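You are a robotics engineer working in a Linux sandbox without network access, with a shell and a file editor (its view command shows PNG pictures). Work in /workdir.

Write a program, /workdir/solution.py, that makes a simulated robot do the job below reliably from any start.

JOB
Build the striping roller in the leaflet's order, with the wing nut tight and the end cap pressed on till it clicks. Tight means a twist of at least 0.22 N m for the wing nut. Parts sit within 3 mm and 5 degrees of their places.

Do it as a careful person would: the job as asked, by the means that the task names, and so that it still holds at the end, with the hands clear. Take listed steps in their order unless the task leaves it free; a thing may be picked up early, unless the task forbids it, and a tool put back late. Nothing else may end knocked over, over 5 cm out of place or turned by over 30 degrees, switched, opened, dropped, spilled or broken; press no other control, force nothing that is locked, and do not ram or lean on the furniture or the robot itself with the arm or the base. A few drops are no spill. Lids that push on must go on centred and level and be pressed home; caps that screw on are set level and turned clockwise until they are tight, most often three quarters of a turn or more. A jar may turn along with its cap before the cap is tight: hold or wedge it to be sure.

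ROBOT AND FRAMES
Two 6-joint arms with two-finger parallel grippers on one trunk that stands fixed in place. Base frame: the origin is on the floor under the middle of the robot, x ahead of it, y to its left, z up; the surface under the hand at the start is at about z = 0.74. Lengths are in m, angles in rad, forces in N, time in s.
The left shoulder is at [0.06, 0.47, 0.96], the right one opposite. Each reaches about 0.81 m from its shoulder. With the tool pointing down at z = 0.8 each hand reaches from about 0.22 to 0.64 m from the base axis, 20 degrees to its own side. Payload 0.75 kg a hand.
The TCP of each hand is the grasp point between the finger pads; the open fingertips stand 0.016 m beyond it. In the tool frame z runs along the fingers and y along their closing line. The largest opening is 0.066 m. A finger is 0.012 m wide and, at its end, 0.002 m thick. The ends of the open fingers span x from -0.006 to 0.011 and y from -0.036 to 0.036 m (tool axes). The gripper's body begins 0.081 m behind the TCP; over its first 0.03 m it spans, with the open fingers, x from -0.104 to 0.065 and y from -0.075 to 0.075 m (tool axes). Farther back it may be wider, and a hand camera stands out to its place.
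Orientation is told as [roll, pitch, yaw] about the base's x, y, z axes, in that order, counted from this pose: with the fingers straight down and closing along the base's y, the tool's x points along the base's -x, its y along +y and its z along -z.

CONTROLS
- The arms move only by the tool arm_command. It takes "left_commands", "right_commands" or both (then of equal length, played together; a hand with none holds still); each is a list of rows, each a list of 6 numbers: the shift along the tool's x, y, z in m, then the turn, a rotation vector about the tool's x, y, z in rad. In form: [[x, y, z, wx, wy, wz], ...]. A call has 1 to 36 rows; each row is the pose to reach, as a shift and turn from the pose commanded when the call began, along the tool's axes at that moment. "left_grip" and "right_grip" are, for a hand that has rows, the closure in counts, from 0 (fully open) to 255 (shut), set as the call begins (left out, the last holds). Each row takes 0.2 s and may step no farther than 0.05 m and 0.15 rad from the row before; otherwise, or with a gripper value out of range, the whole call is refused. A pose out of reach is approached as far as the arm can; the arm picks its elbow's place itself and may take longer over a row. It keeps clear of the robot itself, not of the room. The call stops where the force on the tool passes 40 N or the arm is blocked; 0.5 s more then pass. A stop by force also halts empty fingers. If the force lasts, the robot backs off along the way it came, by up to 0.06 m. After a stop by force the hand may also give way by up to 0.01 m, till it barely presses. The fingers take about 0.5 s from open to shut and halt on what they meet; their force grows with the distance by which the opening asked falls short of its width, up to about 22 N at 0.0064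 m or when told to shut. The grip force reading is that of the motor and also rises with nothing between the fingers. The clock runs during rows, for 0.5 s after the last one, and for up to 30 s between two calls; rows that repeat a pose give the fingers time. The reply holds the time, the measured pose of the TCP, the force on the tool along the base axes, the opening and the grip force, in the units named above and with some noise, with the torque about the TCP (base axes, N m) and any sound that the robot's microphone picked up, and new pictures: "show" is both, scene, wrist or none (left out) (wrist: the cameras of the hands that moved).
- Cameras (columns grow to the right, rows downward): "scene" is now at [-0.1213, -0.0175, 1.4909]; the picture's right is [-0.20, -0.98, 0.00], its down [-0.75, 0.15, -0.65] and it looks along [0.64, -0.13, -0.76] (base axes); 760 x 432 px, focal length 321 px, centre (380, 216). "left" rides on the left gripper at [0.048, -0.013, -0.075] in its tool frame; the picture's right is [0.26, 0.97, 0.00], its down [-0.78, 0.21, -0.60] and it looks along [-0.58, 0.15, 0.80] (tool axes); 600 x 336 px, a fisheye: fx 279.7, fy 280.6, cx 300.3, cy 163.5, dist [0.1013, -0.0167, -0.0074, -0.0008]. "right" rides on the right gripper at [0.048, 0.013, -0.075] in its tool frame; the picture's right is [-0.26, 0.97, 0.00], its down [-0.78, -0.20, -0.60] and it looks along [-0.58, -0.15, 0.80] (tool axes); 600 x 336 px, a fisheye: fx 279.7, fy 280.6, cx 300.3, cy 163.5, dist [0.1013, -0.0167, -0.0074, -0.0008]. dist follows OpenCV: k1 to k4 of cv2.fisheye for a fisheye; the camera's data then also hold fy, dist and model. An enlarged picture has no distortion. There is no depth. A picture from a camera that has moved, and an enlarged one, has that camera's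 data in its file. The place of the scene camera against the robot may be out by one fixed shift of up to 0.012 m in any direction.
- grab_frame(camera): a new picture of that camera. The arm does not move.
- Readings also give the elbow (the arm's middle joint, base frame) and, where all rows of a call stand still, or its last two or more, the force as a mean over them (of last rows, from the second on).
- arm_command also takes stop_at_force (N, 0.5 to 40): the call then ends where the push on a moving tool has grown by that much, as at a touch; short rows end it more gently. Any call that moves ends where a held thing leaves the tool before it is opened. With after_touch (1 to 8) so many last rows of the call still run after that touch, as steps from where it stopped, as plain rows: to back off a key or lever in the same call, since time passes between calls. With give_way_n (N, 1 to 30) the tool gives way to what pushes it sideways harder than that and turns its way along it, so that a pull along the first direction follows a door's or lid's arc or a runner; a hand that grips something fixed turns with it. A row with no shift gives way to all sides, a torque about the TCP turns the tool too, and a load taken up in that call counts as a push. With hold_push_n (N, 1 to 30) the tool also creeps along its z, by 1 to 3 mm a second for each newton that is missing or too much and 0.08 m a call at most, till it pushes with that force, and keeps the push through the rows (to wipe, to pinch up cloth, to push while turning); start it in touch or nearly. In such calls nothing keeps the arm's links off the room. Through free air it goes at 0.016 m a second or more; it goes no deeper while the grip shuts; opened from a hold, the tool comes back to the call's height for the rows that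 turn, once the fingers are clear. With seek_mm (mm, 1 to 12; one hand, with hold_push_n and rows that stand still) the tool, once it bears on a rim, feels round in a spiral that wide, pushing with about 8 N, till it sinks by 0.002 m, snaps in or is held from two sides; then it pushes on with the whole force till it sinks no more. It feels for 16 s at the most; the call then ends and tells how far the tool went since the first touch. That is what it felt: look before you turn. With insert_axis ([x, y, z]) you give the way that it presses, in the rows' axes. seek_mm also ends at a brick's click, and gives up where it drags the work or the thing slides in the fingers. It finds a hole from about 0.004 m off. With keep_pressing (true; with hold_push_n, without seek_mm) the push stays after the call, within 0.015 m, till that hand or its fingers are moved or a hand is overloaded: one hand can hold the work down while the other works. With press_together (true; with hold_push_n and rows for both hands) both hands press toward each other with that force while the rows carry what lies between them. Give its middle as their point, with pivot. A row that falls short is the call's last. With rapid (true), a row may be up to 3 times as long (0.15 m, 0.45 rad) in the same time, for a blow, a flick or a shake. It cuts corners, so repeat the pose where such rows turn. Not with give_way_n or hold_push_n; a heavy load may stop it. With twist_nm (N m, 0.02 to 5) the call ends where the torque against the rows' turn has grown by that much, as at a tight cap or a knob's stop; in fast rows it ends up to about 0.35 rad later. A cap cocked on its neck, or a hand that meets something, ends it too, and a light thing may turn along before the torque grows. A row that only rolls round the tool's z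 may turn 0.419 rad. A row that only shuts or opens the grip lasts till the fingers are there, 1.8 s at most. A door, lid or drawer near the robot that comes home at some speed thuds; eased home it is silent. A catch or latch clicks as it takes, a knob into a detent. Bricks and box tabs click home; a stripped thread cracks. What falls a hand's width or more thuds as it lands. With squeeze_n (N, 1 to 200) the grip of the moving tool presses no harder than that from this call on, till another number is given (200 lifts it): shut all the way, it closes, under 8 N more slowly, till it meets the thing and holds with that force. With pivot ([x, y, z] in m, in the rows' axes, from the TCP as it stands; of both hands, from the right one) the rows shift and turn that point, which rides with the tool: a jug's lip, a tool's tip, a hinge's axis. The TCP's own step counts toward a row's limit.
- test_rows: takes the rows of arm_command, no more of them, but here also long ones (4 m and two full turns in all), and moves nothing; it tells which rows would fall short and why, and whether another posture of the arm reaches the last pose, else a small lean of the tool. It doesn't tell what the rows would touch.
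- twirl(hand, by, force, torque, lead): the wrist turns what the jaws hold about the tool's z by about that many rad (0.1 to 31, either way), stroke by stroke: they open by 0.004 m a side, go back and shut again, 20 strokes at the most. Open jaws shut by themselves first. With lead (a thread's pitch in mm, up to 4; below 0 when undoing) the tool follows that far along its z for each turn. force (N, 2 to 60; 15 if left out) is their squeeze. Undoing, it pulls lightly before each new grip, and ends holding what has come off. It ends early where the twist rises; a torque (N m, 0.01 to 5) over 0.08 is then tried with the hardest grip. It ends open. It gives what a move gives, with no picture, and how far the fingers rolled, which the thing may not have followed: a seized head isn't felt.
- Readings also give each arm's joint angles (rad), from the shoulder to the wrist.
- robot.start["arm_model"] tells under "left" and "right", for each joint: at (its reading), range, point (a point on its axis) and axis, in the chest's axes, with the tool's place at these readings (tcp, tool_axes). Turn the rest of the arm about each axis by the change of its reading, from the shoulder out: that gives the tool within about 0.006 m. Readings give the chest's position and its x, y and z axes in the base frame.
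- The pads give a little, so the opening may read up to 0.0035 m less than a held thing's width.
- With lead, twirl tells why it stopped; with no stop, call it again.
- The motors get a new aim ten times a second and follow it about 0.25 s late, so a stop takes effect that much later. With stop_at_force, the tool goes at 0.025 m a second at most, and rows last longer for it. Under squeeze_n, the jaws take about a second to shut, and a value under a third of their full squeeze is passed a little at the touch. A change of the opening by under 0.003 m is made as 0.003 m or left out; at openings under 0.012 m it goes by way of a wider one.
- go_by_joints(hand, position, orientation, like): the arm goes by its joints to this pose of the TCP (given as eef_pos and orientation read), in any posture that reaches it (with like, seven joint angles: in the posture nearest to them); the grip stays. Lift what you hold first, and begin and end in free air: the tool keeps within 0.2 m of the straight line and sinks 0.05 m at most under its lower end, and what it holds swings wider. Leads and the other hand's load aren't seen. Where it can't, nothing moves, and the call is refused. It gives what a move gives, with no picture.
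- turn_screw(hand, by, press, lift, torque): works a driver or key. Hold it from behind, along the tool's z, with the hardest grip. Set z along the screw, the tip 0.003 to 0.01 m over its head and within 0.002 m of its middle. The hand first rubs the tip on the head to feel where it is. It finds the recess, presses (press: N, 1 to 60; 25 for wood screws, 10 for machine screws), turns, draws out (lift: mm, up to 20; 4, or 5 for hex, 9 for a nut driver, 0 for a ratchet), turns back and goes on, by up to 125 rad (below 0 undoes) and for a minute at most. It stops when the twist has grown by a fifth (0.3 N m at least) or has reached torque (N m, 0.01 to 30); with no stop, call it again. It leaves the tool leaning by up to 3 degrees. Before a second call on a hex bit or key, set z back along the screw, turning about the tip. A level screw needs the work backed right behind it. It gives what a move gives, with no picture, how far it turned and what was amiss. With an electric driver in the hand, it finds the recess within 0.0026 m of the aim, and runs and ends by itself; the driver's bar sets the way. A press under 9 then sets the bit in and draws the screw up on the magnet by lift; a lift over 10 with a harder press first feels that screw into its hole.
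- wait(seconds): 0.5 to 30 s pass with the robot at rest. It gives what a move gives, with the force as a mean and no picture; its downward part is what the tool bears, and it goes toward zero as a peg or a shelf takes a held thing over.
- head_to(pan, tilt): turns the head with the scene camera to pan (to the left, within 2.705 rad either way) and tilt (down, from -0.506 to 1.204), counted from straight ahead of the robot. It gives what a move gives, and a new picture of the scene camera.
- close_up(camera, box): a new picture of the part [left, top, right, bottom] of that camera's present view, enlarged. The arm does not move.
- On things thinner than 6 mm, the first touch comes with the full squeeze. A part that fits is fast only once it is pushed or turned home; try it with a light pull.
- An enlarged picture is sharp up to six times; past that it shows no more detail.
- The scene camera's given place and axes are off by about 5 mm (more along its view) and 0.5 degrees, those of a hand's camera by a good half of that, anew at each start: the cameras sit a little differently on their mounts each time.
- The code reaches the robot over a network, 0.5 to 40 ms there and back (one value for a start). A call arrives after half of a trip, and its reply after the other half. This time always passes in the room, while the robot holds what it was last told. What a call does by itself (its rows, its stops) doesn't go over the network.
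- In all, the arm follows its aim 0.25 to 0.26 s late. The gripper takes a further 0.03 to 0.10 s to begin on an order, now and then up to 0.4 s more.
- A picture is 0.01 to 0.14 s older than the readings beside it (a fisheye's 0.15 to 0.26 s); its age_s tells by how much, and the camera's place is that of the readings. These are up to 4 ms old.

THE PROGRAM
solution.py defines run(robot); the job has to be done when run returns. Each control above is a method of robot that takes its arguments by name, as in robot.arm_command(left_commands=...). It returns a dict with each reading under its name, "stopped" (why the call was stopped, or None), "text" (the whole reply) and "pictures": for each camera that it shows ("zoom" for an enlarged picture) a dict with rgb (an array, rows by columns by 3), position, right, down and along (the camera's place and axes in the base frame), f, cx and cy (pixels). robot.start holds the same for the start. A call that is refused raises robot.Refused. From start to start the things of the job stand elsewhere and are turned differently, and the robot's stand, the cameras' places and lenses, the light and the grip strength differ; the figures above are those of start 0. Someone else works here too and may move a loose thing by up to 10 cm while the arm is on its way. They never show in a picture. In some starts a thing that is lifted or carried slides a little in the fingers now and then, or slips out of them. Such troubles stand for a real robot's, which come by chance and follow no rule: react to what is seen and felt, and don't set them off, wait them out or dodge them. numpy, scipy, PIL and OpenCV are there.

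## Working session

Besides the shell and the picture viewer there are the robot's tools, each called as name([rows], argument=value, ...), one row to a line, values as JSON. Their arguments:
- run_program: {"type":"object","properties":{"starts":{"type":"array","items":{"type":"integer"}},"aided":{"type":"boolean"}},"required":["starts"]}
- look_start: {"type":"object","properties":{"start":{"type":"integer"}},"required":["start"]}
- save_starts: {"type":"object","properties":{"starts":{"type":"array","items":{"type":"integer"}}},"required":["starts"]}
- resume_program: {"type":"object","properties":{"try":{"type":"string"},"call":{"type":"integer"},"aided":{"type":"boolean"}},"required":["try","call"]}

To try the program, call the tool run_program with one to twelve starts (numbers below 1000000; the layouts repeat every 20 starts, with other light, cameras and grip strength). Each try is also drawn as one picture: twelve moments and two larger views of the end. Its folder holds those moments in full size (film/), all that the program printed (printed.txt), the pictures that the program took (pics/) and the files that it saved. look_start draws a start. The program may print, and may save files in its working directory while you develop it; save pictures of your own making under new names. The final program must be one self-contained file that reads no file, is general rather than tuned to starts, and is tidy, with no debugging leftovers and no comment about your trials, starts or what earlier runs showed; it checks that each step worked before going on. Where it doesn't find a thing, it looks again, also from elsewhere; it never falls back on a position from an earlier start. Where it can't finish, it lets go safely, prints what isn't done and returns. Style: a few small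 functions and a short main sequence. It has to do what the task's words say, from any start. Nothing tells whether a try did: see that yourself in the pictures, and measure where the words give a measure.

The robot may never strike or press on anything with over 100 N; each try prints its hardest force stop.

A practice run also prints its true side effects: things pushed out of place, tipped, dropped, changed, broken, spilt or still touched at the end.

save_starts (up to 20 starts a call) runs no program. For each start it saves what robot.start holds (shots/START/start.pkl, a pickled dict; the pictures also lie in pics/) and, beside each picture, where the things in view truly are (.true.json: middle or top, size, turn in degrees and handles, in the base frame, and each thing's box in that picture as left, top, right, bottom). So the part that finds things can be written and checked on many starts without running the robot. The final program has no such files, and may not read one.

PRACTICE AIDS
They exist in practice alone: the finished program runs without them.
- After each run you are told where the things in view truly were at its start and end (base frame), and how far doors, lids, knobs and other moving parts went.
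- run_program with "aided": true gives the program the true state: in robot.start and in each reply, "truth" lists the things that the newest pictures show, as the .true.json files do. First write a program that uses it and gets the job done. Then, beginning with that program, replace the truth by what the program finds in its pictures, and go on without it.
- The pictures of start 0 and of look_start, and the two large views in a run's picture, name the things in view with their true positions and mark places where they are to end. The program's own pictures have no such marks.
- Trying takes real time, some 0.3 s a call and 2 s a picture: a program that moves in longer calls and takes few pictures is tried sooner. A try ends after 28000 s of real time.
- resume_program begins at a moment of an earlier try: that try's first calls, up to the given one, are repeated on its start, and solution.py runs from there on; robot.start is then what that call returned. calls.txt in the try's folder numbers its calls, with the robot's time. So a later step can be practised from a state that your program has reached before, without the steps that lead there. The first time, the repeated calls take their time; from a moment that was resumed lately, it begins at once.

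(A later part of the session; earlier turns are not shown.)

run_program(starts=[51,52,53,54,55,56,57,58,59,60,61,62], aided=true)

```text
start 51: the program ran to its end; ended at 142 s after 108 calls; force stops 0; side effects: none; picture: runs/043_start51/film.png
truly, at the start (base frame, m): end disc middle [0.541, 0.181, 0.756], turned -135.0 degrees; narrow foam ring middle [0.658, 0.191, 0.757], turned -135.0 degrees; short spacer middle [0.59, 0.23, 0.756], turned -135.0 degrees; narrow foam ring middle [0.714, 0.248, 0.757], turned -135.0 degrees; long spacer middle [0.336, -0.025, 0.76], turned -135.0 degrees; wide foam ring middle [0.318, -0.148, 0.765], turned -135.0 degrees; long spacer middle [0.29, -0.071, 0.76], turned -135.0 degrees; narrow foam ring middle [0.375, -0.092, 0.757], turned -135.0 degrees; short spacer middle [0.636, 0.276, 0.756], turned -135.0 degrees; narrow foam ring middle [0.689, 0.329, 0.757], turned -135.0 degrees; end disc middle [0.385, 0.025, 0.756], turned -135.0 degrees; wing nut middle [0.488, 0.127, 0.76], turned -135.0 degrees; end cap middle [0.431, 0.071, 0.76], turned -135.0 degrees; roller frame middle [0.541, -0.102, 0.84], turned -135.0 degrees; roller parts board middle [0.544, 0.021, 0.789], turned -135.0 degrees
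truly, at the end (base frame, m): end disc middle [0.541, 0.181, 0.756], turned -135.0 degrees; narrow foam ring middle [0.658, 0.191, 0.757], turned -135.0 degrees; short spacer middle [0.59, 0.23, 0.756], turned -135.0 degrees; narrow foam ring middle [0.714, 0.248, 0.757], turned -135.0 degrees; long spacer middle [0.336, -0.025, 0.76], turned -135.0 degrees; wide foam ring middle [0.318, -0.148, 0.765], turned -135.0 degrees; long spacer middle [0.29, -0.071, 0.76], turned -135.0 degrees; narrow foam ring middle [0.375, -0.092, 0.757], turned -135.0 degrees; short spacer middle [0.636, 0.276, 0.756], turned -135.0 degrees; narrow foam ring middle [0.689, 0.329, 0.757], turned -135.0 degrees; end disc middle [0.385, 0.025, 0.756], turned -135.0 degrees; wing nut middle [0.488, 0.127, 0.76], turned -135.0 degrees; end cap middle [0.604, -0.039, 0.926], turned -150.0 degrees; striped cloth middle [0.644, -0.595, 0.766], its own corners [[0.602, -0.541, 0.741], [0.556, -0.676, 0.741], [0.563, -0.645, 0.797], [0.777, -0.5, 0.741]], 18% lying open; roller frame middle [0.541, -0.103, 0.84], turned -135.0 degrees

start 52: the program ran to its end; ended at 163 s after 124 calls; force stops 0; side effects: none; picture: runs/043_start52/film.png
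truly, at the start (base frame, m): end disc middle [0.541, 0.181, 0.756], turned -135.0 degrees; narrow foam ring middle [0.658, 0.191, 0.757], turned -135.0 degrees; short spacer middle [0.59, 0.23, 0.756], turned -135.0 degrees; narrow foam ring middle [0.714, 0.248, 0.757], turned -135.0 degrees; long spacer middle [0.336, -0.025, 0.76], turned -135.0 degrees; wide foam ring middle [0.318, -0.148, 0.765], turned -135.0 degrees; long spacer middle [0.29, -0.071, 0.76], turned -135.0 degrees; narrow foam ring middle [0.375, -0.092, 0.757], turned -135.0 degrees; short spacer middle [0.636, 0.276, 0.756], turned -135.0 degrees; narrow foam ring middle [0.689, 0.329, 0.757], turned -135.0 degrees; end disc middle [0.385, 0.025, 0.756], turned -135.0 degrees; wing nut middle [0.488, 0.127, 0.76], turned -135.0 degrees; end cap middle [0.431, 0.071, 0.76], turned -135.0 degrees; roller frame middle [0.541, -0.102, 0.84], turned -135.0 degrees; roller parts board middle [0.544, 0.021, 0.789], turned -135.0 degrees
truly, at the end (base frame, m): end disc middle [0.541, 0.181, 0.756], turned -135.0 degrees; narrow foam ring middle [0.658, 0.191, 0.757], turned -135.0 degrees; short spacer middle [0.59, 0.23, 0.756], turned -135.0 degrees; narrow foam ring middle [0.714, 0.248, 0.757], turned -135.0 degrees; long spacer middle [0.336, -0.025, 0.76], turned -135.0 degrees; wide foam ring middle [0.318, -0.148, 0.765], turned -135.0 degrees; long spacer middle [0.29, -0.071, 0.76], turned -135.0 degrees; narrow foam ring middle [0.375, -0.092, 0.757], turned -135.0 degrees; short spacer middle [0.636, 0.276, 0.756], turned -135.0 degrees; narrow foam ring middle [0.689, 0.329, 0.757], turned -135.0 degrees; end disc middle [0.385, 0.025, 0.756], turned -135.0 degrees; wing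 nut middle [0.488, 0.127, 0.76], turned -135.0 degrees; end cap middle [0.605, -0.039, 0.926], turned -136.0 degrees; striped cloth middle [0.644, -0.595, 0.766], its own corners [[0.602, -0.541, 0.741], [0.556, -0.676, 0.741], [0.563, -0.645, 0.797], [0.777, -0.5, 0.741]], 18% lying open; roller frame middle [0.541, -0.102, 0.84], turned -135.0 degrees

start 53: the program ran to its end; ended at 108 s after 78 calls; force stops 0; side effects: none; picture: runs/043_start53/film.png
truly, at the start (base frame, m): end disc middle [0.541, 0.18, 0.756], turned -135.0 degrees; narrow foam ring middle [0.658, 0.191, 0.757], turned -135.0 degrees; short spacer middle [0.59, 0.23, 0.756], turned -135.0 degrees; narrow foam ring middle [0.714, 0.247, 0.757], turned -135.0 degrees; long spacer middle [0.336, -0.025, 0.76], turned -135.0 degrees; wide foam ring middle [0.318, -0.148, 0.765], turned -135.0 degrees; long spacer middle [0.29, -0.071, 0.76], turned -135.0 degrees; narrow foam ring middle [0.375, -0.092, 0.757], turned -135.0 degrees; short spacer middle [0.636, 0.276, 0.756], turned -135.0 degrees; narrow foam ring middle [0.689, 0.329, 0.757], turned -135.0 degrees; end disc middle [0.385, 0.025, 0.756], turned -135.0 degrees; wing nut middle [0.488, 0.127, 0.76], turned -135.0 degrees; end cap middle [0.431, 0.071, 0.76], turned -135.0 degrees; roller frame middle [0.541, -0.103, 0.84], turned -135.0 degrees; roller parts board middle [0.544, 0.021, 0.789], turned -135.0 degrees
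truly, at the end (base frame, m): end disc middle [0.541, 0.18, 0.756], turned -135.0 degrees; narrow foam ring middle [0.658, 0.191, 0.757], turned -135.0 degrees; short spacer middle [0.59, 0.23, 0.756], turned -135.0 degrees; narrow foam ring middle [0.714, 0.247, 0.757], turned -135.0 degrees; long spacer middle [0.336, -0.025, 0.76], turned -135.0 degrees; wide foam ring middle [0.318, -0.148, 0.765], turned -135.0 degrees; long spacer middle [0.29, -0.071, 0.76], turned -135.0 degrees; narrow foam ring middle [0.375, -0.092, 0.757], turned -135.0 degrees; short spacer middle [0.636, 0.276, 0.756], turned -135.0 degrees; narrow foam ring middle [0.689, 0.329, 0.757], turned -135.0 degrees; end disc middle [0.385, 0.025, 0.756], turned -135.0 degrees; wing nut middle [0.488, 0.127, 0.76], turned -135.0 degrees; end cap middle [0.604, -0.039, 0.926], turned -153.0 degrees; striped cloth middle [0.644, -0.595, 0.766], its own corners [[0.602, -0.541, 0.741], [0.556, -0.676, 0.741], [0.563, -0.645, 0.797], [0.777, -0.5, 0.741]], 18% lying open; roller frame middle [0.541, -0.103, 0.84], turned -135.0 degrees

start 54: the program ran to its end; ended at 106 s after 75 calls; force stops 0; side effects: none; picture: runs/043_start54/film.png
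truly, at the start (base frame, m): end disc middle [0.541, 0.181, 0.756], turned -135.0 degrees; narrow foam ring middle [0.658, 0.191, 0.757], turned -135.0 degrees; short spacer middle [0.59, 0.23, 0.756], turned -135.0 degrees; narrow foam ring middle [0.714, 0.248, 0.757], turned -135.0 degrees; long spacer middle [0.336, -0.025, 0.76], turned -135.0 degrees; wide foam ring middle [0.318, -0.148, 0.765], turned -135.0 degrees; long spacer middle [0.29, -0.071, 0.76], turned -135.0 degrees; narrow foam ring middle [0.375, -0.092, 0.757], turned -135.0 degrees; short spacer middle [0.636, 0.276, 0.756], turned -135.0 degrees; narrow foam ring middle [0.689, 0.329, 0.757], turned -135.0 degrees; end disc middle [0.385, 0.025, 0.756], turned -135.0 degrees; wing nut middle [0.488, 0.127, 0.76], turned -135.0 degrees; end cap middle [0.431, 0.071, 0.76], turned -135.0 degrees; roller frame middle [0.541, -0.102, 0.84], turned -135.0 degrees; roller parts board middle [0.544, 0.021, 0.789], turned -135.0 degrees
truly, at the end (base frame, m): end disc middle [0.541, 0.181, 0.756], turned -135.0 degrees; narrow foam ring middle [0.658, 0.191, 0.757], turned -135.0 degrees; short spacer middle [0.59, 0.23, 0.756], turned -135.0 degrees; narrow foam ring middle [0.714, 0.248, 0.757], turned -135.0 degrees; long spacer middle [0.336, -0.025, 0.76], turned -135.0 degrees; wide foam ring middle [0.318, -0.148, 0.765], turned -135.0 degrees; long spacer middle [0.29, -0.071, 0.76], turned -135.0 degrees; narrow foam ring middle [0.375, -0.092, 0.757], turned -135.0 degrees; short spacer middle [0.636, 0.276, 0.756], turned -135.0 degrees; narrow foam ring middle [0.689, 0.329, 0.757], turned -135.0 degrees; end disc middle [0.385, 0.025, 0.756], turned -135.0 degrees; wing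 nut middle [0.488, 0.127, 0.76], turned -135.0 degrees; end cap middle [0.604, -0.039, 0.926], turned -156.0 degrees; striped cloth middle [0.644, -0.595, 0.766], its own corners [[0.602, -0.541, 0.741], [0.556, -0.676, 0.741], [0.563, -0.645, 0.797], [0.777, -0.5, 0.741]], 18% lying open; roller frame middle [0.541, -0.102, 0.84], turned -135.0 degrees

start 55: the program ran to its end; ended at 121 s after 88 calls; force stops 0; side effects: none; picture: runs/043_start55/film.png
truly, at the start (base frame, m): end disc middle [0.541, 0.181, 0.756], turned -135.0 degrees; narrow foam ring middle [0.658, 0.191, 0.757], turned -135.0 degrees; short spacer middle [0.59, 0.23, 0.756], turned -135.0 degrees; narrow foam ring middle [0.714, 0.248, 0.757], turned -135.0 degrees; long spacer middle [0.336, -0.025, 0.76], turned -135.0 degrees; wide foam ring middle [0.318, -0.148, 0.765], turned -135.0 degrees; long spacer middle [0.29, -0.071, 0.76], turned -135.0 degrees; narrow foam ring middle [0.375, -0.092, 0.757], turned -135.0 degrees; short spacer middle [0.636, 0.276, 0.756], turned -135.0 degrees; narrow foam ring middle [0.689, 0.329, 0.757], turned -135.0 degrees; end disc middle [0.385, 0.025, 0.756], turned -135.0 degrees; wing nut middle [0.488, 0.127, 0.76], turned -135.0 degrees; end cap middle [0.431, 0.071, 0.76], turned -135.0 degrees; roller frame middle [0.541, -0.102, 0.84], turned -135.0 degrees; roller parts board middle [0.544, 0.021, 0.789], turned -135.0 degrees
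truly, at the end (base frame, m): end disc middle [0.541, 0.181, 0.756], turned -135.0 degrees; narrow foam ring middle [0.658, 0.191, 0.757], turned -135.0 degrees; short spacer middle [0.59, 0.23, 0.756], turned -135.0 degrees; narrow foam ring middle [0.714, 0.248, 0.757], turned -135.0 degrees; long spacer middle [0.336, -0.025, 0.76], turned -135.0 degrees; wide foam ring middle [0.318, -0.148, 0.765], turned -135.0 degrees; long spacer middle [0.29, -0.071, 0.76], turned -135.0 degrees; narrow foam ring middle [0.375, -0.092, 0.757], turned -135.0 degrees; short spacer middle [0.636, 0.276, 0.756], turned -135.0 degrees; narrow foam ring middle [0.689, 0.329, 0.757], turned -135.0 degrees; end disc middle [0.385, 0.025, 0.756], turned -135.0 degrees; wing nut middle [0.488, 0.127, 0.76], turned -135.0 degrees; end cap middle [0.604, -0.039, 0.926], turned -155.0 degrees; striped cloth middle [0.644, -0.595, 0.766], its own corners [[0.602, -0.541, 0.741], [0.556, -0.676, 0.741], [0.563, -0.645, 0.797], [0.777, -0.5, 0.741]], 18% lying open; roller frame middle [0.541, -0.103, 0.84], turned -135.0 degrees

start 56: the program ran to its end; ended at 112 s after 79 calls; force stops 0; side effects: none; picture: runs/043_start56/film.png
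truly, at the start (base frame, m): end disc middle [0.541, 0.18, 0.756], turned -135.0 degrees; narrow foam ring middle [0.658, 0.191, 0.757], turned -135.0 degrees; short spacer middle [0.59, 0.23, 0.756], turned -135.0 degrees; narrow foam ring middle [0.714, 0.247, 0.757], turned -135.0 degrees; long spacer middle [0.336, -0.025, 0.76], turned -135.0 degrees; wide foam ring middle [0.318, -0.148, 0.765], turned -135.0 degrees; long spacer middle [0.29, -0.071, 0.76], turned -135.0 degrees; narrow foam ring middle [0.375, -0.092, 0.757], turned -135.0 degrees; short spacer middle [0.636, 0.276, 0.756], turned -135.0 degrees; narrow foam ring middle [0.689, 0.329, 0.757], turned -135.0 degrees; end disc middle [0.385, 0.025, 0.756], turned -135.0 degrees; wing nut middle [0.488, 0.127, 0.76], turned -135.0 degrees; end cap middle [0.431, 0.071, 0.76], turned -135.0 degrees; roller frame middle [0.541, -0.103, 0.84], turned -135.0 degrees; roller parts board middle [0.544, 0.021, 0.789], turned -135.0 degrees
truly, at the end (base frame, m): end disc middle [0.541, 0.18, 0.756], turned -135.0 degrees; narrow foam ring middle [0.658, 0.191, 0.757], turned -135.0 degrees; short spacer middle [0.59, 0.23, 0.756], turned -135.0 degrees; narrow foam ring middle [0.714, 0.247, 0.757], turned -135.0 degrees; long spacer middle [0.336, -0.025, 0.76], turned -135.0 degrees; wide foam ring middle [0.318, -0.149, 0.765], turned -135.0 degrees; long spacer middle [0.29, -0.071, 0.76], turned -135.0 degrees; narrow foam ring middle [0.375, -0.092, 0.757], turned -135.0 degrees; short spacer middle [0.636, 0.276, 0.756], turned -135.0 degrees; narrow foam ring middle [0.689, 0.329, 0.757], turned -135.0 degrees; end disc middle [0.385, 0.025, 0.756], turned -135.0 degrees; wing nut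 middle [0.488, 0.127, 0.76], turned -135.0 degrees; end cap middle [0.604, -0.039, 0.926], turned -158.0 degrees; striped cloth middle [0.644, -0.595, 0.766], its own corners [[0.602, -0.541, 0.741], [0.556, -0.676, 0.741], [0.563, -0.645, 0.797], [0.777, -0.5, 0.741]], 18% lying open; roller frame middle [0.541, -0.103, 0.84], turned -135.0 degrees

start 57: the program ran to its end; ended at 118 s after 89 calls; force stops 0; side effects: none; picture: runs/043_start57/film.png
truly, at the start (base frame, m): end disc middle [0.541, 0.181, 0.756], turned -135.0 degrees; narrow foam ring middle [0.658, 0.191, 0.757], turned -135.0 degrees; short spacer middle [0.59, 0.23, 0.756], turned -135.0 degrees; narrow foam ring middle [0.714, 0.248, 0.757], turned -135.0 degrees; long spacer middle [0.336, -0.025, 0.76], turned -135.0 degrees; wide foam ring middle [0.318, -0.148, 0.765], turned -135.0 degrees; long spacer middle [0.29, -0.071, 0.76], turned -135.0 degrees; narrow foam ring middle [0.375, -0.092, 0.757], turned -135.0 degrees; short spacer middle [0.636, 0.276, 0.756], turned -135.0 degrees; narrow foam ring middle [0.689, 0.329, 0.757], turned -135.0 degrees; end disc middle [0.385, 0.025, 0.756], turned -135.0 degrees; wing nut middle [0.488, 0.127, 0.76], turned -135.0 degrees; end cap middle [0.431, 0.071, 0.76], turned -135.0 degrees; roller frame middle [0.541, -0.102, 0.84], turned -135.0 degrees; roller parts board middle [0.544, 0.021, 0.789], turned -135.0 degrees
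truly, at the end (base frame, m): end disc middle [0.541, 0.181, 0.756], turned -135.0 degrees; narrow foam ring middle [0.658, 0.191, 0.757], turned -135.0 degrees; short spacer middle [0.59, 0.23, 0.756], turned -135.0 degrees; narrow foam ring middle [0.714, 0.248, 0.757], turned -135.0 degrees; long spacer middle [0.336, -0.025, 0.76], turned -135.0 degrees; wide foam ring middle [0.318, -0.148, 0.765], turned -135.0 degrees; long spacer middle [0.29, -0.071, 0.76], turned -135.0 degrees; narrow foam ring middle [0.375, -0.092, 0.757], turned -135.0 degrees; short spacer middle [0.636, 0.276, 0.756], turned -135.0 degrees; narrow foam ring middle [0.689, 0.329, 0.757], turned -135.0 degrees; end disc middle [0.385, 0.025, 0.756], turned -135.0 degrees; wing nut middle [0.488, 0.127, 0.76], turned -135.0 degrees; end cap middle [0.604, -0.039, 0.926], turned -154.0 degrees; striped cloth middle [0.644, -0.595, 0.766], its own corners [[0.602, -0.541, 0.741], [0.556, -0.676, 0.741], [0.563, -0.645, 0.797], [0.777, -0.5, 0.741]], 18% lying open; roller frame middle [0.541, -0.103, 0.84], turned -135.0 degrees

start 58: the program ran to its end; ended at 108 s after 75 calls; force stops 0; side effects: none; picture: runs/043_start58/film.png
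truly, at the start (base frame, m): end disc middle [0.541, 0.18, 0.756], turned -135.0 degrees; narrow foam ring middle [0.658, 0.191, 0.757], turned -135.0 degrees; short spacer middle [0.59, 0.23, 0.756], turned -135.0 degrees; narrow foam ring middle [0.714, 0.247, 0.757], turned -135.0 degrees; long spacer middle [0.336, -0.025, 0.76], turned -135.0 degrees; wide foam ring middle [0.318, -0.148, 0.765], turned -135.0 degrees; long spacer middle [0.29, -0.071, 0.76], turned -135.0 degrees; narrow foam ring middle [0.375, -0.092, 0.757], turned -135.0 degrees; short spacer middle [0.636, 0.276, 0.756], turned -135.0 degrees; narrow foam ring middle [0.689, 0.329, 0.757], turned -135.0 degrees; end disc middle [0.385, 0.025, 0.756], turned -135.0 degrees; wing nut middle [0.488, 0.127, 0.76], turned -135.0 degrees; end cap middle [0.431, 0.071, 0.76], turned -135.0 degrees; roller frame middle [0.541, -0.103, 0.84], turned -135.0 degrees; roller parts board middle [0.544, 0.021, 0.789], turned -135.0 degrees
truly, at the end (base frame, m): end disc middle [0.541, 0.18, 0.756], turned -135.0 degrees; narrow foam ring middle [0.658, 0.191, 0.757], turned -135.0 degrees; short spacer middle [0.59, 0.23, 0.756], turned -135.0 degrees; narrow foam ring middle [0.714, 0.247, 0.757], turned -135.0 degrees; long spacer middle [0.336, -0.025, 0.76], turned -135.0 degrees; wide foam ring middle [0.318, -0.149, 0.765], turned -135.0 degrees; long spacer middle [0.29, -0.071, 0.76], turned -135.0 degrees; narrow foam ring middle [0.375, -0.092, 0.757], turned -135.0 degrees; short spacer middle [0.636, 0.276, 0.756], turned -135.0 degrees; narrow foam ring middle [0.689, 0.329, 0.757], turned -135.0 degrees; end disc middle [0.385, 0.025, 0.756], turned -135.0 degrees; wing nut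 middle [0.488, 0.127, 0.76], turned -135.0 degrees; end cap middle [0.604, -0.039, 0.926], turned -154.0 degrees; striped cloth middle [0.644, -0.595, 0.766], its own corners [[0.602, -0.541, 0.741], [0.556, -0.676, 0.741], [0.563, -0.645, 0.797], [0.777, -0.5, 0.741]], 18% lying open; roller frame middle [0.541, -0.103, 0.84], turned -135.0 degrees

start 59: the program ran to its end; ended at 311 s after 252 calls; force stops 0; side effects: none; picture: runs/043_start59/film.png
truly, at the start (base frame, m): end disc middle [0.541, 0.181, 0.756], turned -135.0 degrees; narrow foam ring middle [0.658, 0.191, 0.757], turned -135.0 degrees; short spacer middle [0.59, 0.23, 0.756], turned -135.0 degrees; narrow foam ring middle [0.714, 0.248, 0.757], turned -135.0 degrees; long spacer middle [0.336, -0.025, 0.76], turned -135.0 degrees; wide foam ring middle [0.318, -0.148, 0.765], turned -135.0 degrees; long spacer middle [0.29, -0.071, 0.76], turned -135.0 degrees; narrow foam ring middle [0.375, -0.092, 0.757], turned -135.0 degrees; short spacer middle [0.636, 0.276, 0.756], turned -135.0 degrees; narrow foam ring middle [0.689, 0.329, 0.757], turned -135.0 degrees; end disc middle [0.385, 0.025, 0.756], turned -135.0 degrees; wing nut middle [0.488, 0.127, 0.76], turned -135.0 degrees; end cap middle [0.431, 0.071, 0.76], turned -135.0 degrees; roller frame middle [0.541, -0.102, 0.84], turned -135.0 degrees; roller parts board middle [0.544, 0.021, 0.789], turned -135.0 degrees
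truly, at the end (base frame, m): end disc middle [0.541, 0.181, 0.756], turned -135.0 degrees; narrow foam ring middle [0.658, 0.191, 0.757], turned -135.0 degrees; short spacer middle [0.59, 0.23, 0.756], turned -135.0 degrees; narrow foam ring middle [0.714, 0.248, 0.757], turned -135.0 degrees; long spacer middle [0.336, -0.025, 0.76], turned -135.0 degrees; wide foam ring middle [0.318, -0.148, 0.765], turned -135.0 degrees; long spacer middle [0.29, -0.071, 0.76], turned -135.0 degrees; narrow foam ring middle [0.375, -0.092, 0.757], turned -135.0 degrees; short spacer middle [0.636, 0.276, 0.756], turned -135.0 degrees; narrow foam ring middle [0.689, 0.329, 0.757], turned -135.0 degrees; end disc middle [0.385, 0.025, 0.756], turned -135.0 degrees; wing nut middle [0.488, 0.127, 0.76], turned -135.0 degrees; end cap middle [0.605, -0.039, 0.926], turned -150.0 degrees; striped cloth middle [0.644, -0.595, 0.766], its own corners [[0.602, -0.541, 0.741], [0.556, -0.676, 0.741], [0.563, -0.645, 0.797], [0.777, -0.5, 0.741]], 18% lying open; roller frame middle [0.541, -0.102, 0.84], turned -135.0 degrees

start 60: the program ran to its end; ended at 150 s after 124 calls; force stops 0; side effects: none; picture: runs/043_start60/film.png
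truly, at the start (base frame, m): end disc middle [0.541, 0.181, 0.756], turned -135.0 degrees; narrow foam ring middle [0.658, 0.191, 0.757], turned -135.0 degrees; short spacer middle [0.59, 0.23, 0.756], turned -135.0 degrees; narrow foam ring middle [0.714, 0.248, 0.757], turned -135.0 degrees; long spacer middle [0.336, -0.025, 0.76], turned -135.0 degrees; wide foam ring middle [0.318, -0.148, 0.765], turned -135.0 degrees; long spacer middle [0.29, -0.071, 0.76], turned -135.0 degrees; narrow foam ring middle [0.375, -0.092, 0.757], turned -135.0 degrees; short spacer middle [0.636, 0.276, 0.756], turned -135.0 degrees; narrow foam ring middle [0.689, 0.329, 0.757], turned -135.0 degrees; end disc middle [0.385, 0.025, 0.756], turned -135.0 degrees; wing nut middle [0.488, 0.127, 0.76], turned -135.0 degrees; end cap middle [0.431, 0.071, 0.76], turned -135.0 degrees; roller frame middle [0.541, -0.102, 0.84], turned -135.0 degrees; roller parts board middle [0.544, 0.021, 0.789], turned -135.0 degrees
truly, at the end (base frame, m): end disc middle [0.541, 0.181, 0.756], turned -135.0 degrees; narrow foam ring middle [0.658, 0.191, 0.757], turned -135.0 degrees; short spacer middle [0.59, 0.23, 0.756], turned -135.0 degrees; narrow foam ring middle [0.714, 0.248, 0.757], turned -135.0 degrees; long spacer middle [0.336, -0.025, 0.76], turned -135.0 degrees; wide foam ring middle [0.318, -0.148, 0.765], turned -135.0 degrees; long spacer middle [0.29, -0.071, 0.76], turned -135.0 degrees; narrow foam ring middle [0.375, -0.092, 0.757], turned -135.0 degrees; short spacer middle [0.636, 0.276, 0.756], turned -135.0 degrees; narrow foam ring middle [0.689, 0.329, 0.757], turned -135.0 degrees; end disc middle [0.385, 0.025, 0.756], turned -135.0 degrees; wing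 nut middle [0.488, 0.127, 0.76], turned -135.0 degrees; end cap middle [0.605, -0.039, 0.926], turned -157.0 degrees; striped cloth middle [0.644, -0.595, 0.766], its own corners [[0.602, -0.541, 0.741], [0.556, -0.676, 0.741], [0.563, -0.645, 0.797], [0.777, -0.5, 0.741]], 18% lying open; roller frame middle [0.541, -0.102, 0.84], turned -135.0 degrees

start 61: the program ran to its end; ended at 119 s after 91 calls; force stops 0; side effects: none; picture: runs/043_start61/film.png
truly, at the start (base frame, m): end disc middle [0.541, 0.18, 0.756], turned -135.0 degrees; narrow foam ring middle [0.658, 0.191, 0.757], turned -135.0 degrees; short spacer middle [0.59, 0.23, 0.756], turned -135.0 degrees; narrow foam ring middle [0.714, 0.247, 0.757], turned -135.0 degrees; long spacer middle [0.336, -0.025, 0.76], turned -135.0 degrees; wide foam ring middle [0.318, -0.148, 0.765], turned -135.0 degrees; long spacer middle [0.29, -0.071, 0.76], turned -135.0 degrees; narrow foam ring middle [0.375, -0.092, 0.757], turned -135.0 degrees; short spacer middle [0.636, 0.276, 0.756], turned -135.0 degrees; narrow foam ring middle [0.689, 0.329, 0.757], turned -135.0 degrees; end disc middle [0.385, 0.025, 0.756], turned -135.0 degrees; wing nut middle [0.488, 0.127, 0.76], turned -135.0 degrees; end cap middle [0.431, 0.071, 0.76], turned -135.0 degrees; roller frame middle [0.541, -0.103, 0.84], turned -135.0 degrees; roller parts board middle [0.544, 0.021, 0.789], turned -135.0 degrees
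truly, at the end (base frame, m): end disc middle [0.541, 0.18, 0.756], turned -135.0 degrees; narrow foam ring middle [0.658, 0.191, 0.757], turned -135.0 degrees; short spacer middle [0.59, 0.23, 0.756], turned -135.0 degrees; narrow foam ring middle [0.714, 0.247, 0.757], turned -135.0 degrees; long spacer middle [0.336, -0.025, 0.76], turned -135.0 degrees; wide foam ring middle [0.318, -0.148, 0.765], turned -135.0 degrees; long spacer middle [0.29, -0.071, 0.76], turned -135.0 degrees; narrow foam ring middle [0.375, -0.092, 0.757], turned -135.0 degrees; short spacer middle [0.636, 0.276, 0.756], turned -135.0 degrees; narrow foam ring middle [0.689, 0.329, 0.757], turned -135.0 degrees; end disc middle [0.385, 0.025, 0.756], turned -135.0 degrees; wing nut middle [0.488, 0.127, 0.76], turned -135.0 degrees; end cap middle [0.605, -0.039, 0.926], turned -155.0 degrees; striped cloth middle [0.644, -0.595, 0.766], its own corners [[0.602, -0.541, 0.741], [0.556, -0.676, 0.741], [0.563, -0.645, 0.797], [0.777, -0.5, 0.741]], 18% lying open; roller frame middle [0.541, -0.102, 0.84], turned -135.0 degrees

start 62: the program ran to its end; ended at 125 s after 100 calls; force stops 0; side effects: none; picture: runs/043_start62/film.png
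truly, at the start (base frame, m): end disc middle [0.541, 0.181, 0.756], turned -135.0 degrees; narrow foam ring middle [0.658, 0.191, 0.757], turned -135.0 degrees; short spacer middle [0.59, 0.23, 0.756], turned -135.0 degrees; narrow foam ring middle [0.714, 0.248, 0.757], turned -135.0 degrees; long spacer middle [0.336, -0.025, 0.76], turned -135.0 degrees; wide foam ring middle [0.318, -0.148, 0.765], turned -135.0 degrees; long spacer middle [0.29, -0.071, 0.76], turned -135.0 degrees; narrow foam ring middle [0.375, -0.092, 0.757], turned -135.0 degrees; short spacer middle [0.636, 0.276, 0.756], turned -135.0 degrees; narrow foam ring middle [0.689, 0.329, 0.757], turned -135.0 degrees; end disc middle [0.385, 0.025, 0.756], turned -135.0 degrees; wing nut middle [0.488, 0.127, 0.76], turned -135.0 degrees; end cap middle [0.431, 0.071, 0.76], turned -135.0 degrees; roller frame middle [0.541, -0.102, 0.84], turned -135.0 degrees; roller parts board middle [0.544, 0.021, 0.789], turned -135.0 degrees
truly, at the end (base frame, m): end disc middle [0.541, 0.181, 0.756], turned -135.0 degrees; narrow foam ring middle [0.658, 0.191, 0.757], turned -135.0 degrees; short spacer middle [0.59, 0.23, 0.756], turned -135.0 degrees; narrow foam ring middle [0.714, 0.248, 0.757], turned -135.0 degrees; long spacer middle [0.336, -0.025, 0.76], turned -135.0 degrees; wide foam ring middle [0.318, -0.148, 0.765], turned -135.0 degrees; long spacer middle [0.29, -0.071, 0.76], turned -135.0 degrees; narrow foam ring middle [0.375, -0.092, 0.757], turned -135.0 degrees; short spacer middle [0.636, 0.276, 0.756], turned -135.0 degrees; narrow foam ring middle [0.689, 0.329, 0.757], turned -135.0 degrees; end disc middle [0.385, 0.025, 0.756], turned -135.0 degrees; wing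 nut middle [0.488, 0.127, 0.76], turned -135.0 degrees; end cap middle [0.604, -0.039, 0.926], turned -151.0 degrees; striped cloth middle [0.644, -0.595, 0.766], its own corners [[0.602, -0.541, 0.741], [0.556, -0.676, 0.741], [0.563, -0.645, 0.797], [0.777, -0.5, 0.741]], 18% lying open; roller frame middle [0.541, -0.102, 0.84], turned -135.0 degrees
```

resume_program(try="042_start43", call=1028, aided=true)

```text
start 43: the program ran to its end; ended at 1265 s after 8 calls; force stops 0; side effects: none; picture: runs/044_start43/film.png
truly, at the start (base frame, m): end disc middle [0.541, 0.181, 0.756], turned -135.0 degrees; narrow foam ring middle [0.658, 0.191, 0.757], turned -135.0 degrees; short spacer middle [0.59, 0.23, 0.756], turned -135.0 degrees; narrow foam ring middle [0.714, 0.248, 0.757], turned -135.0 degrees; long spacer middle [0.336, -0.025, 0.76], turned -135.0 degrees; wide foam ring middle [0.318, -0.148, 0.765], turned -135.0 degrees; long spacer middle [0.29, -0.071, 0.76], turned -135.0 degrees; narrow foam ring middle [0.375, -0.092, 0.757], turned -135.0 degrees; short spacer middle [0.636, 0.276, 0.756], turned -135.0 degrees; narrow foam ring middle [0.689, 0.329, 0.757], turned -135.0 degrees; end disc middle [0.385, 0.025, 0.756], turned -135.0 degrees; wing nut middle [0.488, 0.127, 0.76], turned -135.0 degrees; end cap middle [0.431, 0.071, 0.76], turned -135.0 degrees; roller frame middle [0.541, -0.102, 0.84], turned -135.0 degrees; roller parts board middle [0.544, 0.021, 0.789], turned -135.0 degrees
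truly, at the end (base frame, m): end disc middle [0.604, -0.039, 0.895], turned -172.0 degrees; narrow foam ring middle [0.604, -0.039, 0.866], turned 177.0 degrees; short spacer middle [0.604, -0.039, 0.876], turned -134.0 degrees; narrow foam ring middle [0.604, -0.039, 0.886], turned 176.0 degrees; long spacer middle [0.604, -0.039, 0.81], turned -125.0 degrees; wide foam ring middle [0.604, -0.039, 0.831], turned -134.0 degrees; long spacer middle [0.604, -0.039, 0.852], turned -127.0 degrees; narrow foam ring middle [0.604, -0.039, 0.777], turned -132.0 degrees; short spacer middle [0.605, -0.039, 0.787], turned 154.0 degrees; narrow foam ring middle [0.605, -0.039, 0.797], turned 154.0 degrees; end disc middle [0.605, -0.038, 0.768], turned -158.0 degrees; wing nut middle [0.776, 0.003, 0.749], turned 46.0 degrees; end cap middle [0.431, 0.071, 0.76], turned -135.0 degrees; roller frame middle [0.541, -0.103, 0.84], turned -135.0 degrees; roller parts board middle [0.545, 0.021, 0.789], turned -135.0 degrees; striping roller leaflet middle [0.94, -0.003, 0.873], turned -135.0 degrees
```

```bash
cd /workdir; cat runs/044_start43/log.txt | cut -c1-260; for s in 51 52 53 54 55 56 57 58 59 60 61 62; do echo "== $s"; grep -E "push|press|grip_again|depth_on|VARIANT|>>|recover|HITCH" runs/043_start$s/log.txt | cut -c1-150 | awk '/push/{p=$0; n++; next} {if(n){print "   ("n" pushes) last:" p; n=0}; print}' | head -30; done
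```

```text
before left ([0.604, -0.039, 0.925], 2, 51.0) [([0.54, -0.103, 0.84], 0)] [0.6018, -0.0387, 0.9282] [11.7, 9.4, -1.6]
before right ([0.604, -0.039, 0.925], 2, 51.0) [([0.54, -0.103, 0.84], 0)] [0.6018, -0.0387, 0.9282] [11.7, 9.4, -1.6]
swung left ([0.61, -0.038, 0.941], 2, 74.0) [([0.541, -0.103, 0.84], 0)] [0.6057, -0.0401, 0.9355] [0.0, 0.1, 1.6]
swung right ([0.61, -0.038, 0.941], 2, 74.0) [([0.541, -0.103, 0.84], 0)] [0.6057, -0.0401, 0.9355] [0.0, 0.1, 1.6]
open left ([0.776, 0.003, 0.749], 90, 46.0) [([0.541, -0.103, 0.84], 0)] [0.6041, -0.0405, 0.9273] [-2.7, -2.0, -0.2]
open right ([0.776, 0.003, 0.749], 90, 46.0) [([0.541, -0.103, 0.84], 0)] [0.6041, -0.0405, 0.9273] [-2.7, -2.0, -0.2]
== 51
VARIANT 0
VARIANT weak press
  #81 t103 depth_on_axle f32 [] 7.0 16.6 ([0.604, -0.039, 0.927], 0, -150.0)
  #93 t119 grip_again f32 [] 0.0146 [-0.6, -1.5, 2.0]
   (6 pushes) last:  #99 t127 push f32 [] [ -0.  -0. -17.] [ 0.6037 -0.0448  0.933 ] 0.0146 [4.3, 3.4, 19.0]
   >> 100 None ['heard: snap'] [1.4, 1.0, 18.2] [0.08, -0.16, 0.03]
   (2 pushes) last:  #101 t131 push f32 [] [-0. -0. -0.] [ 0.6035 -0.0448  0.9322] 0.0146 [-1.2, -0.1, 5.8]
  #101 t131 press f32 [] True ([0.604, -0.038, 0.926], 0, -150.0)
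   after press ([0.604, -0.038, 0.926], 0, -150.0)
  #106 t136 depth_on_axle f32 [] 11.5 16.6 ([0.604, -0.039, 0.926], 0, -150.0)
== 52
VARIANT 0
  #33 t54 pick HITCH the end cap is no longer seen where it was fits 7 [0.9, 0.12, 0.42]
  #34 t55 recover f10 [] left
  #40 t66 recover f10 [] right
VARIANT weak press
  #98 t124 depth_on_axle f38 [] 11.5 16.6 ([0.605, -0.039, 0.928], 0, -137.0)
  #107 t136 grip_again f38 [] 0.0146 [0.7, 0.3, 3.6]
   (7 pushes) last:  #114 t146 push f38 [] [  0.  -0. -20.] [ 0.6017 -0.0384  0.9323] 0.0146 [2.4, 2.0, 19.8]
   >> 115 None ['heard: snap'] [-1.7, 0.4, 19.1] [0.14, -0.34, -0.04]
   (2 pushes) last:  #116 t150 push f38 [] [ 0. -0. -0.] [ 0.6021 -0.0384  0.9315] 0.0146 [1.1, 1.4, 6.0]
  #116 t150 press f38 [] True ([0.606, -0.04, 0.926], 1, -137.0)
   after press ([0.606, -0.04, 0.926], 1, -137.0)
  #121 t155 depth_on_axle f38 [] 13.3 16.6 ([0.605, -0.039, 0.926], 0, -136.0)
== 53
VARIANT 1
   (2 pushes) last:  #69 t93 push f23 [] [-0.  0. -7.] [ 0.6017 -0.0443  0.9421] 0.0146 [1.4, 2.7, 10.9]
   >> 70 None ['heard: snap'] [5.8, 4.1, 12.3] [-0.15, 0.12, 0.04]
   (2 pushes) last:  #71 t97 push f23 [] [-0.  0. -0.] [ 0.6015 -0.0443  0.9416] 0.0146 [-2.8, -2.5, 5.6]
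  #71 t97 press f23 [] True ([0.604, -0.039, 0.926], 1, -153.0)
   after press ([0.604, -0.039, 0.926], 1, -153.0)
  #76 t102 depth_on_axle f23 [] 10.8 16.6 ([0.604, -0.039, 0.926], 0, -153.0)
== 54
VARIANT 1
   (7 pushes) last:  #66 t90 push f23 [] [  0.  -0. -20.] [ 0.6021 -0.0401  0.9454] 0.0146 [-0.1, -0.6, 20.1]
   >> 67 None ['heard: snap'] [4.0, 2.5, 22.4] [-0.05, 0.17, 0.01]
   (2 pushes) last:  #68 t94 push f23 [] [ 0. -0. -0.] [ 0.6018 -0.0404  0.9449] 0.0146 [-5.9, -3.8, 2.6]
  #68 t94 press f23 [] True ([0.604, -0.039, 0.926], 0, -156.0)
   after press ([0.604, -0.039, 0.926], 0, -156.0)
  #73 t100 depth_on_axle f23 [] 11.0 16.6 ([0.604, -0.039, 0.926], 0, -156.0)
== 55
VARIANT 0
VARIANT weak press
  #68 t90 depth_on_axle f23 [0.64, 0.68] 1.0 16.6 ([0.604, -0.039, 0.927], 0, -155.0)
  #74 t98 grip_again f25 [] 0.0145 [12.1, 11.6, -1.1]
   (4 pushes) last:  #78 t103 push f25 [] [  0.  -0. -12.] [ 0.6008 -0.0386  0.9414] 0.0145 [2.3, 2.8, 13.4]
   >> 79 None ['heard: snap'] [0.2, 0.3, 13.4] [0.07, -0.28, -0.01]
   (2 pushes) last:  #80 t107 push f25 [] [ 0. -0. -0.] [ 0.6014 -0.039   0.9405] 0.0145 [-2.4, -0.7, 5.9]
  #80 t107 press f25 [] True ([0.604, -0.039, 0.926], 0, -155.0)
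   after press ([0.604, -0.039, 0.926], 0, -155.0)
  #85 t112 depth_on_axle f25 [] 10.0 16.6 ([0.604, -0.039, 0.926], 0, -155.0)
== 56
VARIANT 1
   (8 pushes) last:  #70 t97 push f23 [] [ -1.   1. -22.] [ 0.6093 -0.05    0.9345] 0.0144 [-3.1, -2.0, 18.3]
   >> 71 None ['heard: snap'] [5.9, 5.1, 23.5] [-0.05, 0.07, -0.02]
   (2 pushes) last:  #72 t101 push f23 [] [-0.  0. -0.] [ 0.609  -0.0497  0.9331] 0.0144 [-4.5, -2.1, 3.4]
  #72 t101 press f23 [] True ([0.604, -0.039, 0.926], 0, -158.0)
   after press ([0.604, -0.039, 0.926], 0, -158.0)
  #77 t106 depth_on_axle f23 [] 11.4 16.6 ([0.604, -0.039, 0.926], 0, -158.0)
== 57
VARIANT 1
   (3 pushes) last:  #80 t103 push f26 [] [ -0.   0. -10.] [ 0.609  -0.0469  0.935 ] 0.0145 [-2.8, -1.6, 11.0]
   >> 81 None ['heard: snap'] [0.5, 0.1, 13.3] [0.05, -0.06, -0.01]
   (2 pushes) last:  #82 t107 push f26 [] [-0.  0. -0.] [ 0.6096 -0.0469  0.934 ] 0.0145 [-6.1, -4.9, 4.8]
  #82 t107 press f26 [] True ([0.605, -0.039, 0.926], 1, -154.0)
   after press ([0.605, -0.039, 0.926], 1, -154.0)
  #87 t112 depth_on_axle f26 [] 12.1 16.6 ([0.604, -0.039, 0.926], 0, -154.0)
== 58
VARIANT 1
   (5 pushes) last:  #66 t92 push f23 [] [ -0.   0. -15.] [ 0.6067 -0.0482  0.9335] 0.0146 [3.7, 2.8, 16.8]
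   >> 67 None ['heard: snap'] [1.9, 2.2, 15.3] [0.07, -0.16, -0.01]
   (2 pushes) last:  #68 t97 push f23 [] [-0.  0. -0.] [ 0.6071 -0.0485  0.9326] 0.0146 [-0.8, 0.1, 3.2]
  #68 t97 press f23 [] True ([0.604, -0.039, 0.926], 0, -154.0)
   after press ([0.604, -0.039, 0.926], 0, -154.0)
  #73 t101 depth_on_axle f23 [] 12.5 16.6 ([0.604, -0.039, 0.926], 0, -154.0)
== 59
VARIANT 1
  #56 t80 recover f20 [] left
  #73 t106 recover f20 [] right
  #79 t113 depth_on_axle f20 [0.69, 0.74] 9.7 16.6 ([0.435, 0.074, 0.76], 0, -136.0)
  #83 t121 grip_again f22 [] 0.0068 [4.8, 3.6, -0.3]
   (11 pushes) last:  #94 t137 push f22 [] [ 0. -0. -0.] [ 0.5941 -0.0383  0.9188] 0.0068 [2.1, 1.0, 7.1]
  #94 t137 press f22 [] False ([0.435, 0.074, 0.76], 0, -136.0)
   after press ([0.435, 0.074, 0.76], 0, -136.0)
  #103 t146 depth_on_axle f22 [0.67, 0.73] None 16.6 ([0.435, 0.074, 0.76], 0, -136.0)
  #118 t163 find_axle HITCH the axle was not found fits 26 [0.74]
  #124 t170 depth_on_axle f27 [0.76, 0.83] None 16.6 ([0.435, 0.074, 0.76], 0, -136.0)
   (5 pushes) last:  #243 t295 push f72 [] [  1.  -1. -15.] [ 0.6011 -0.031   0.9381] 0.0144 [4.0, 2.7, 17.2]
   >> 244 None ['heard: snap'] [2.9, 2.0, 18.4] [0.07, 0.23, 0.0]
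   (2 pushes) last:  #245 t299 push f72 [] [ 0. -0. -0.] [ 0.601  -0.0307  0.9373] 0.0144 [0.5, 1.1, 7.0]
  #245 t299 press f72 [] True ([0.605, -0.039, 0.926], 1, -150.0)
   after press ([0.605, -0.039, 0.926], 1, -150.0)
  #250 t304 depth_on_axle f72 [] 11.5 16.6 ([0.605, -0.039, 0.926], 0, -150.0)
== 60
VARIANT 1
   (3 pushes) last:  #115 t134 push f35 [] [ -1.   1. -10.] [ 0.6086 -0.0519  0.9386] 0.0148 [-4.2, -3.2, 10.7]
   >> 116 None ['heard: snap'] [-7.2, -5.1, 12.4] [0.15, -0.27, -0.05]
   (2 pushes) last:  #117 t138 push f35 [] [-0.  0. -0.] [ 0.609  -0.0515  0.9378] 0.0148 [-7.7, -5.0, 5.1]
  #117 t138 press f35 [] True ([0.606, -0.039, 0.926], 2, -157.0)
   after press ([0.606, -0.039, 0.926], 2, -157.0)
  #122 t143 depth_on_axle f35 [] 10.3 16.6 ([0.605, -0.039, 0.926], 0, -157.0)
== 61
VARIANT 1
   (5 pushes) last:  #81 t102 push f29 [] [ -1.   1. -15.] [ 0.606  -0.0499  0.9391] 0.0144 [6.5, 5.4, 16.0]
   >> 82 None ['heard: snap'] [-1.5, 0.0, 16.1] [-0.03, -0.27, 0.05]
   (2 pushes) last:  #83 t106 push f29 [] [-0.  0. -0.] [ 0.6068 -0.0494  0.9385] 0.0144 [5.8, 4.2, 9.3]
  #83 t106 press f29 [] True ([0.606, -0.039, 0.926], 0, -155.0)
   after press ([0.606, -0.039, 0.926], 0, -155.0)
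  #88 t111 depth_on_axle f29 [] 9.8 16.6 ([0.605, -0.039, 0.926], 0, -155.0)
== 62
VARIANT 1
   (5 pushes) last:  #91 t110 push f35 [] [  0.  -1. -15.] [ 0.6026 -0.037   0.933 ] 0.0144 [-0.1, -1.5, 15.7]
   >> 92 None ['heard: snap'] [-2.8, -3.7, 18.0] [0.25, -0.19, 0.0]
   (2 pushes) last:  #93 t114 push f35 [] [ 0. -0. -0.] [ 0.6027 -0.0372  0.9321] 0.0144 [-5.8, -4.5, 4.1]
  #93 t114 press f35 [] True ([0.604, -0.039, 0.926], 1, -151.0)
   after press ([0.604, -0.039, 0.926], 1, -151.0)
  #98 t118 depth_on_axle f35 [] 11.5 16.6 ([0.604, -0.039, 0.926], 0, -151.0)
```

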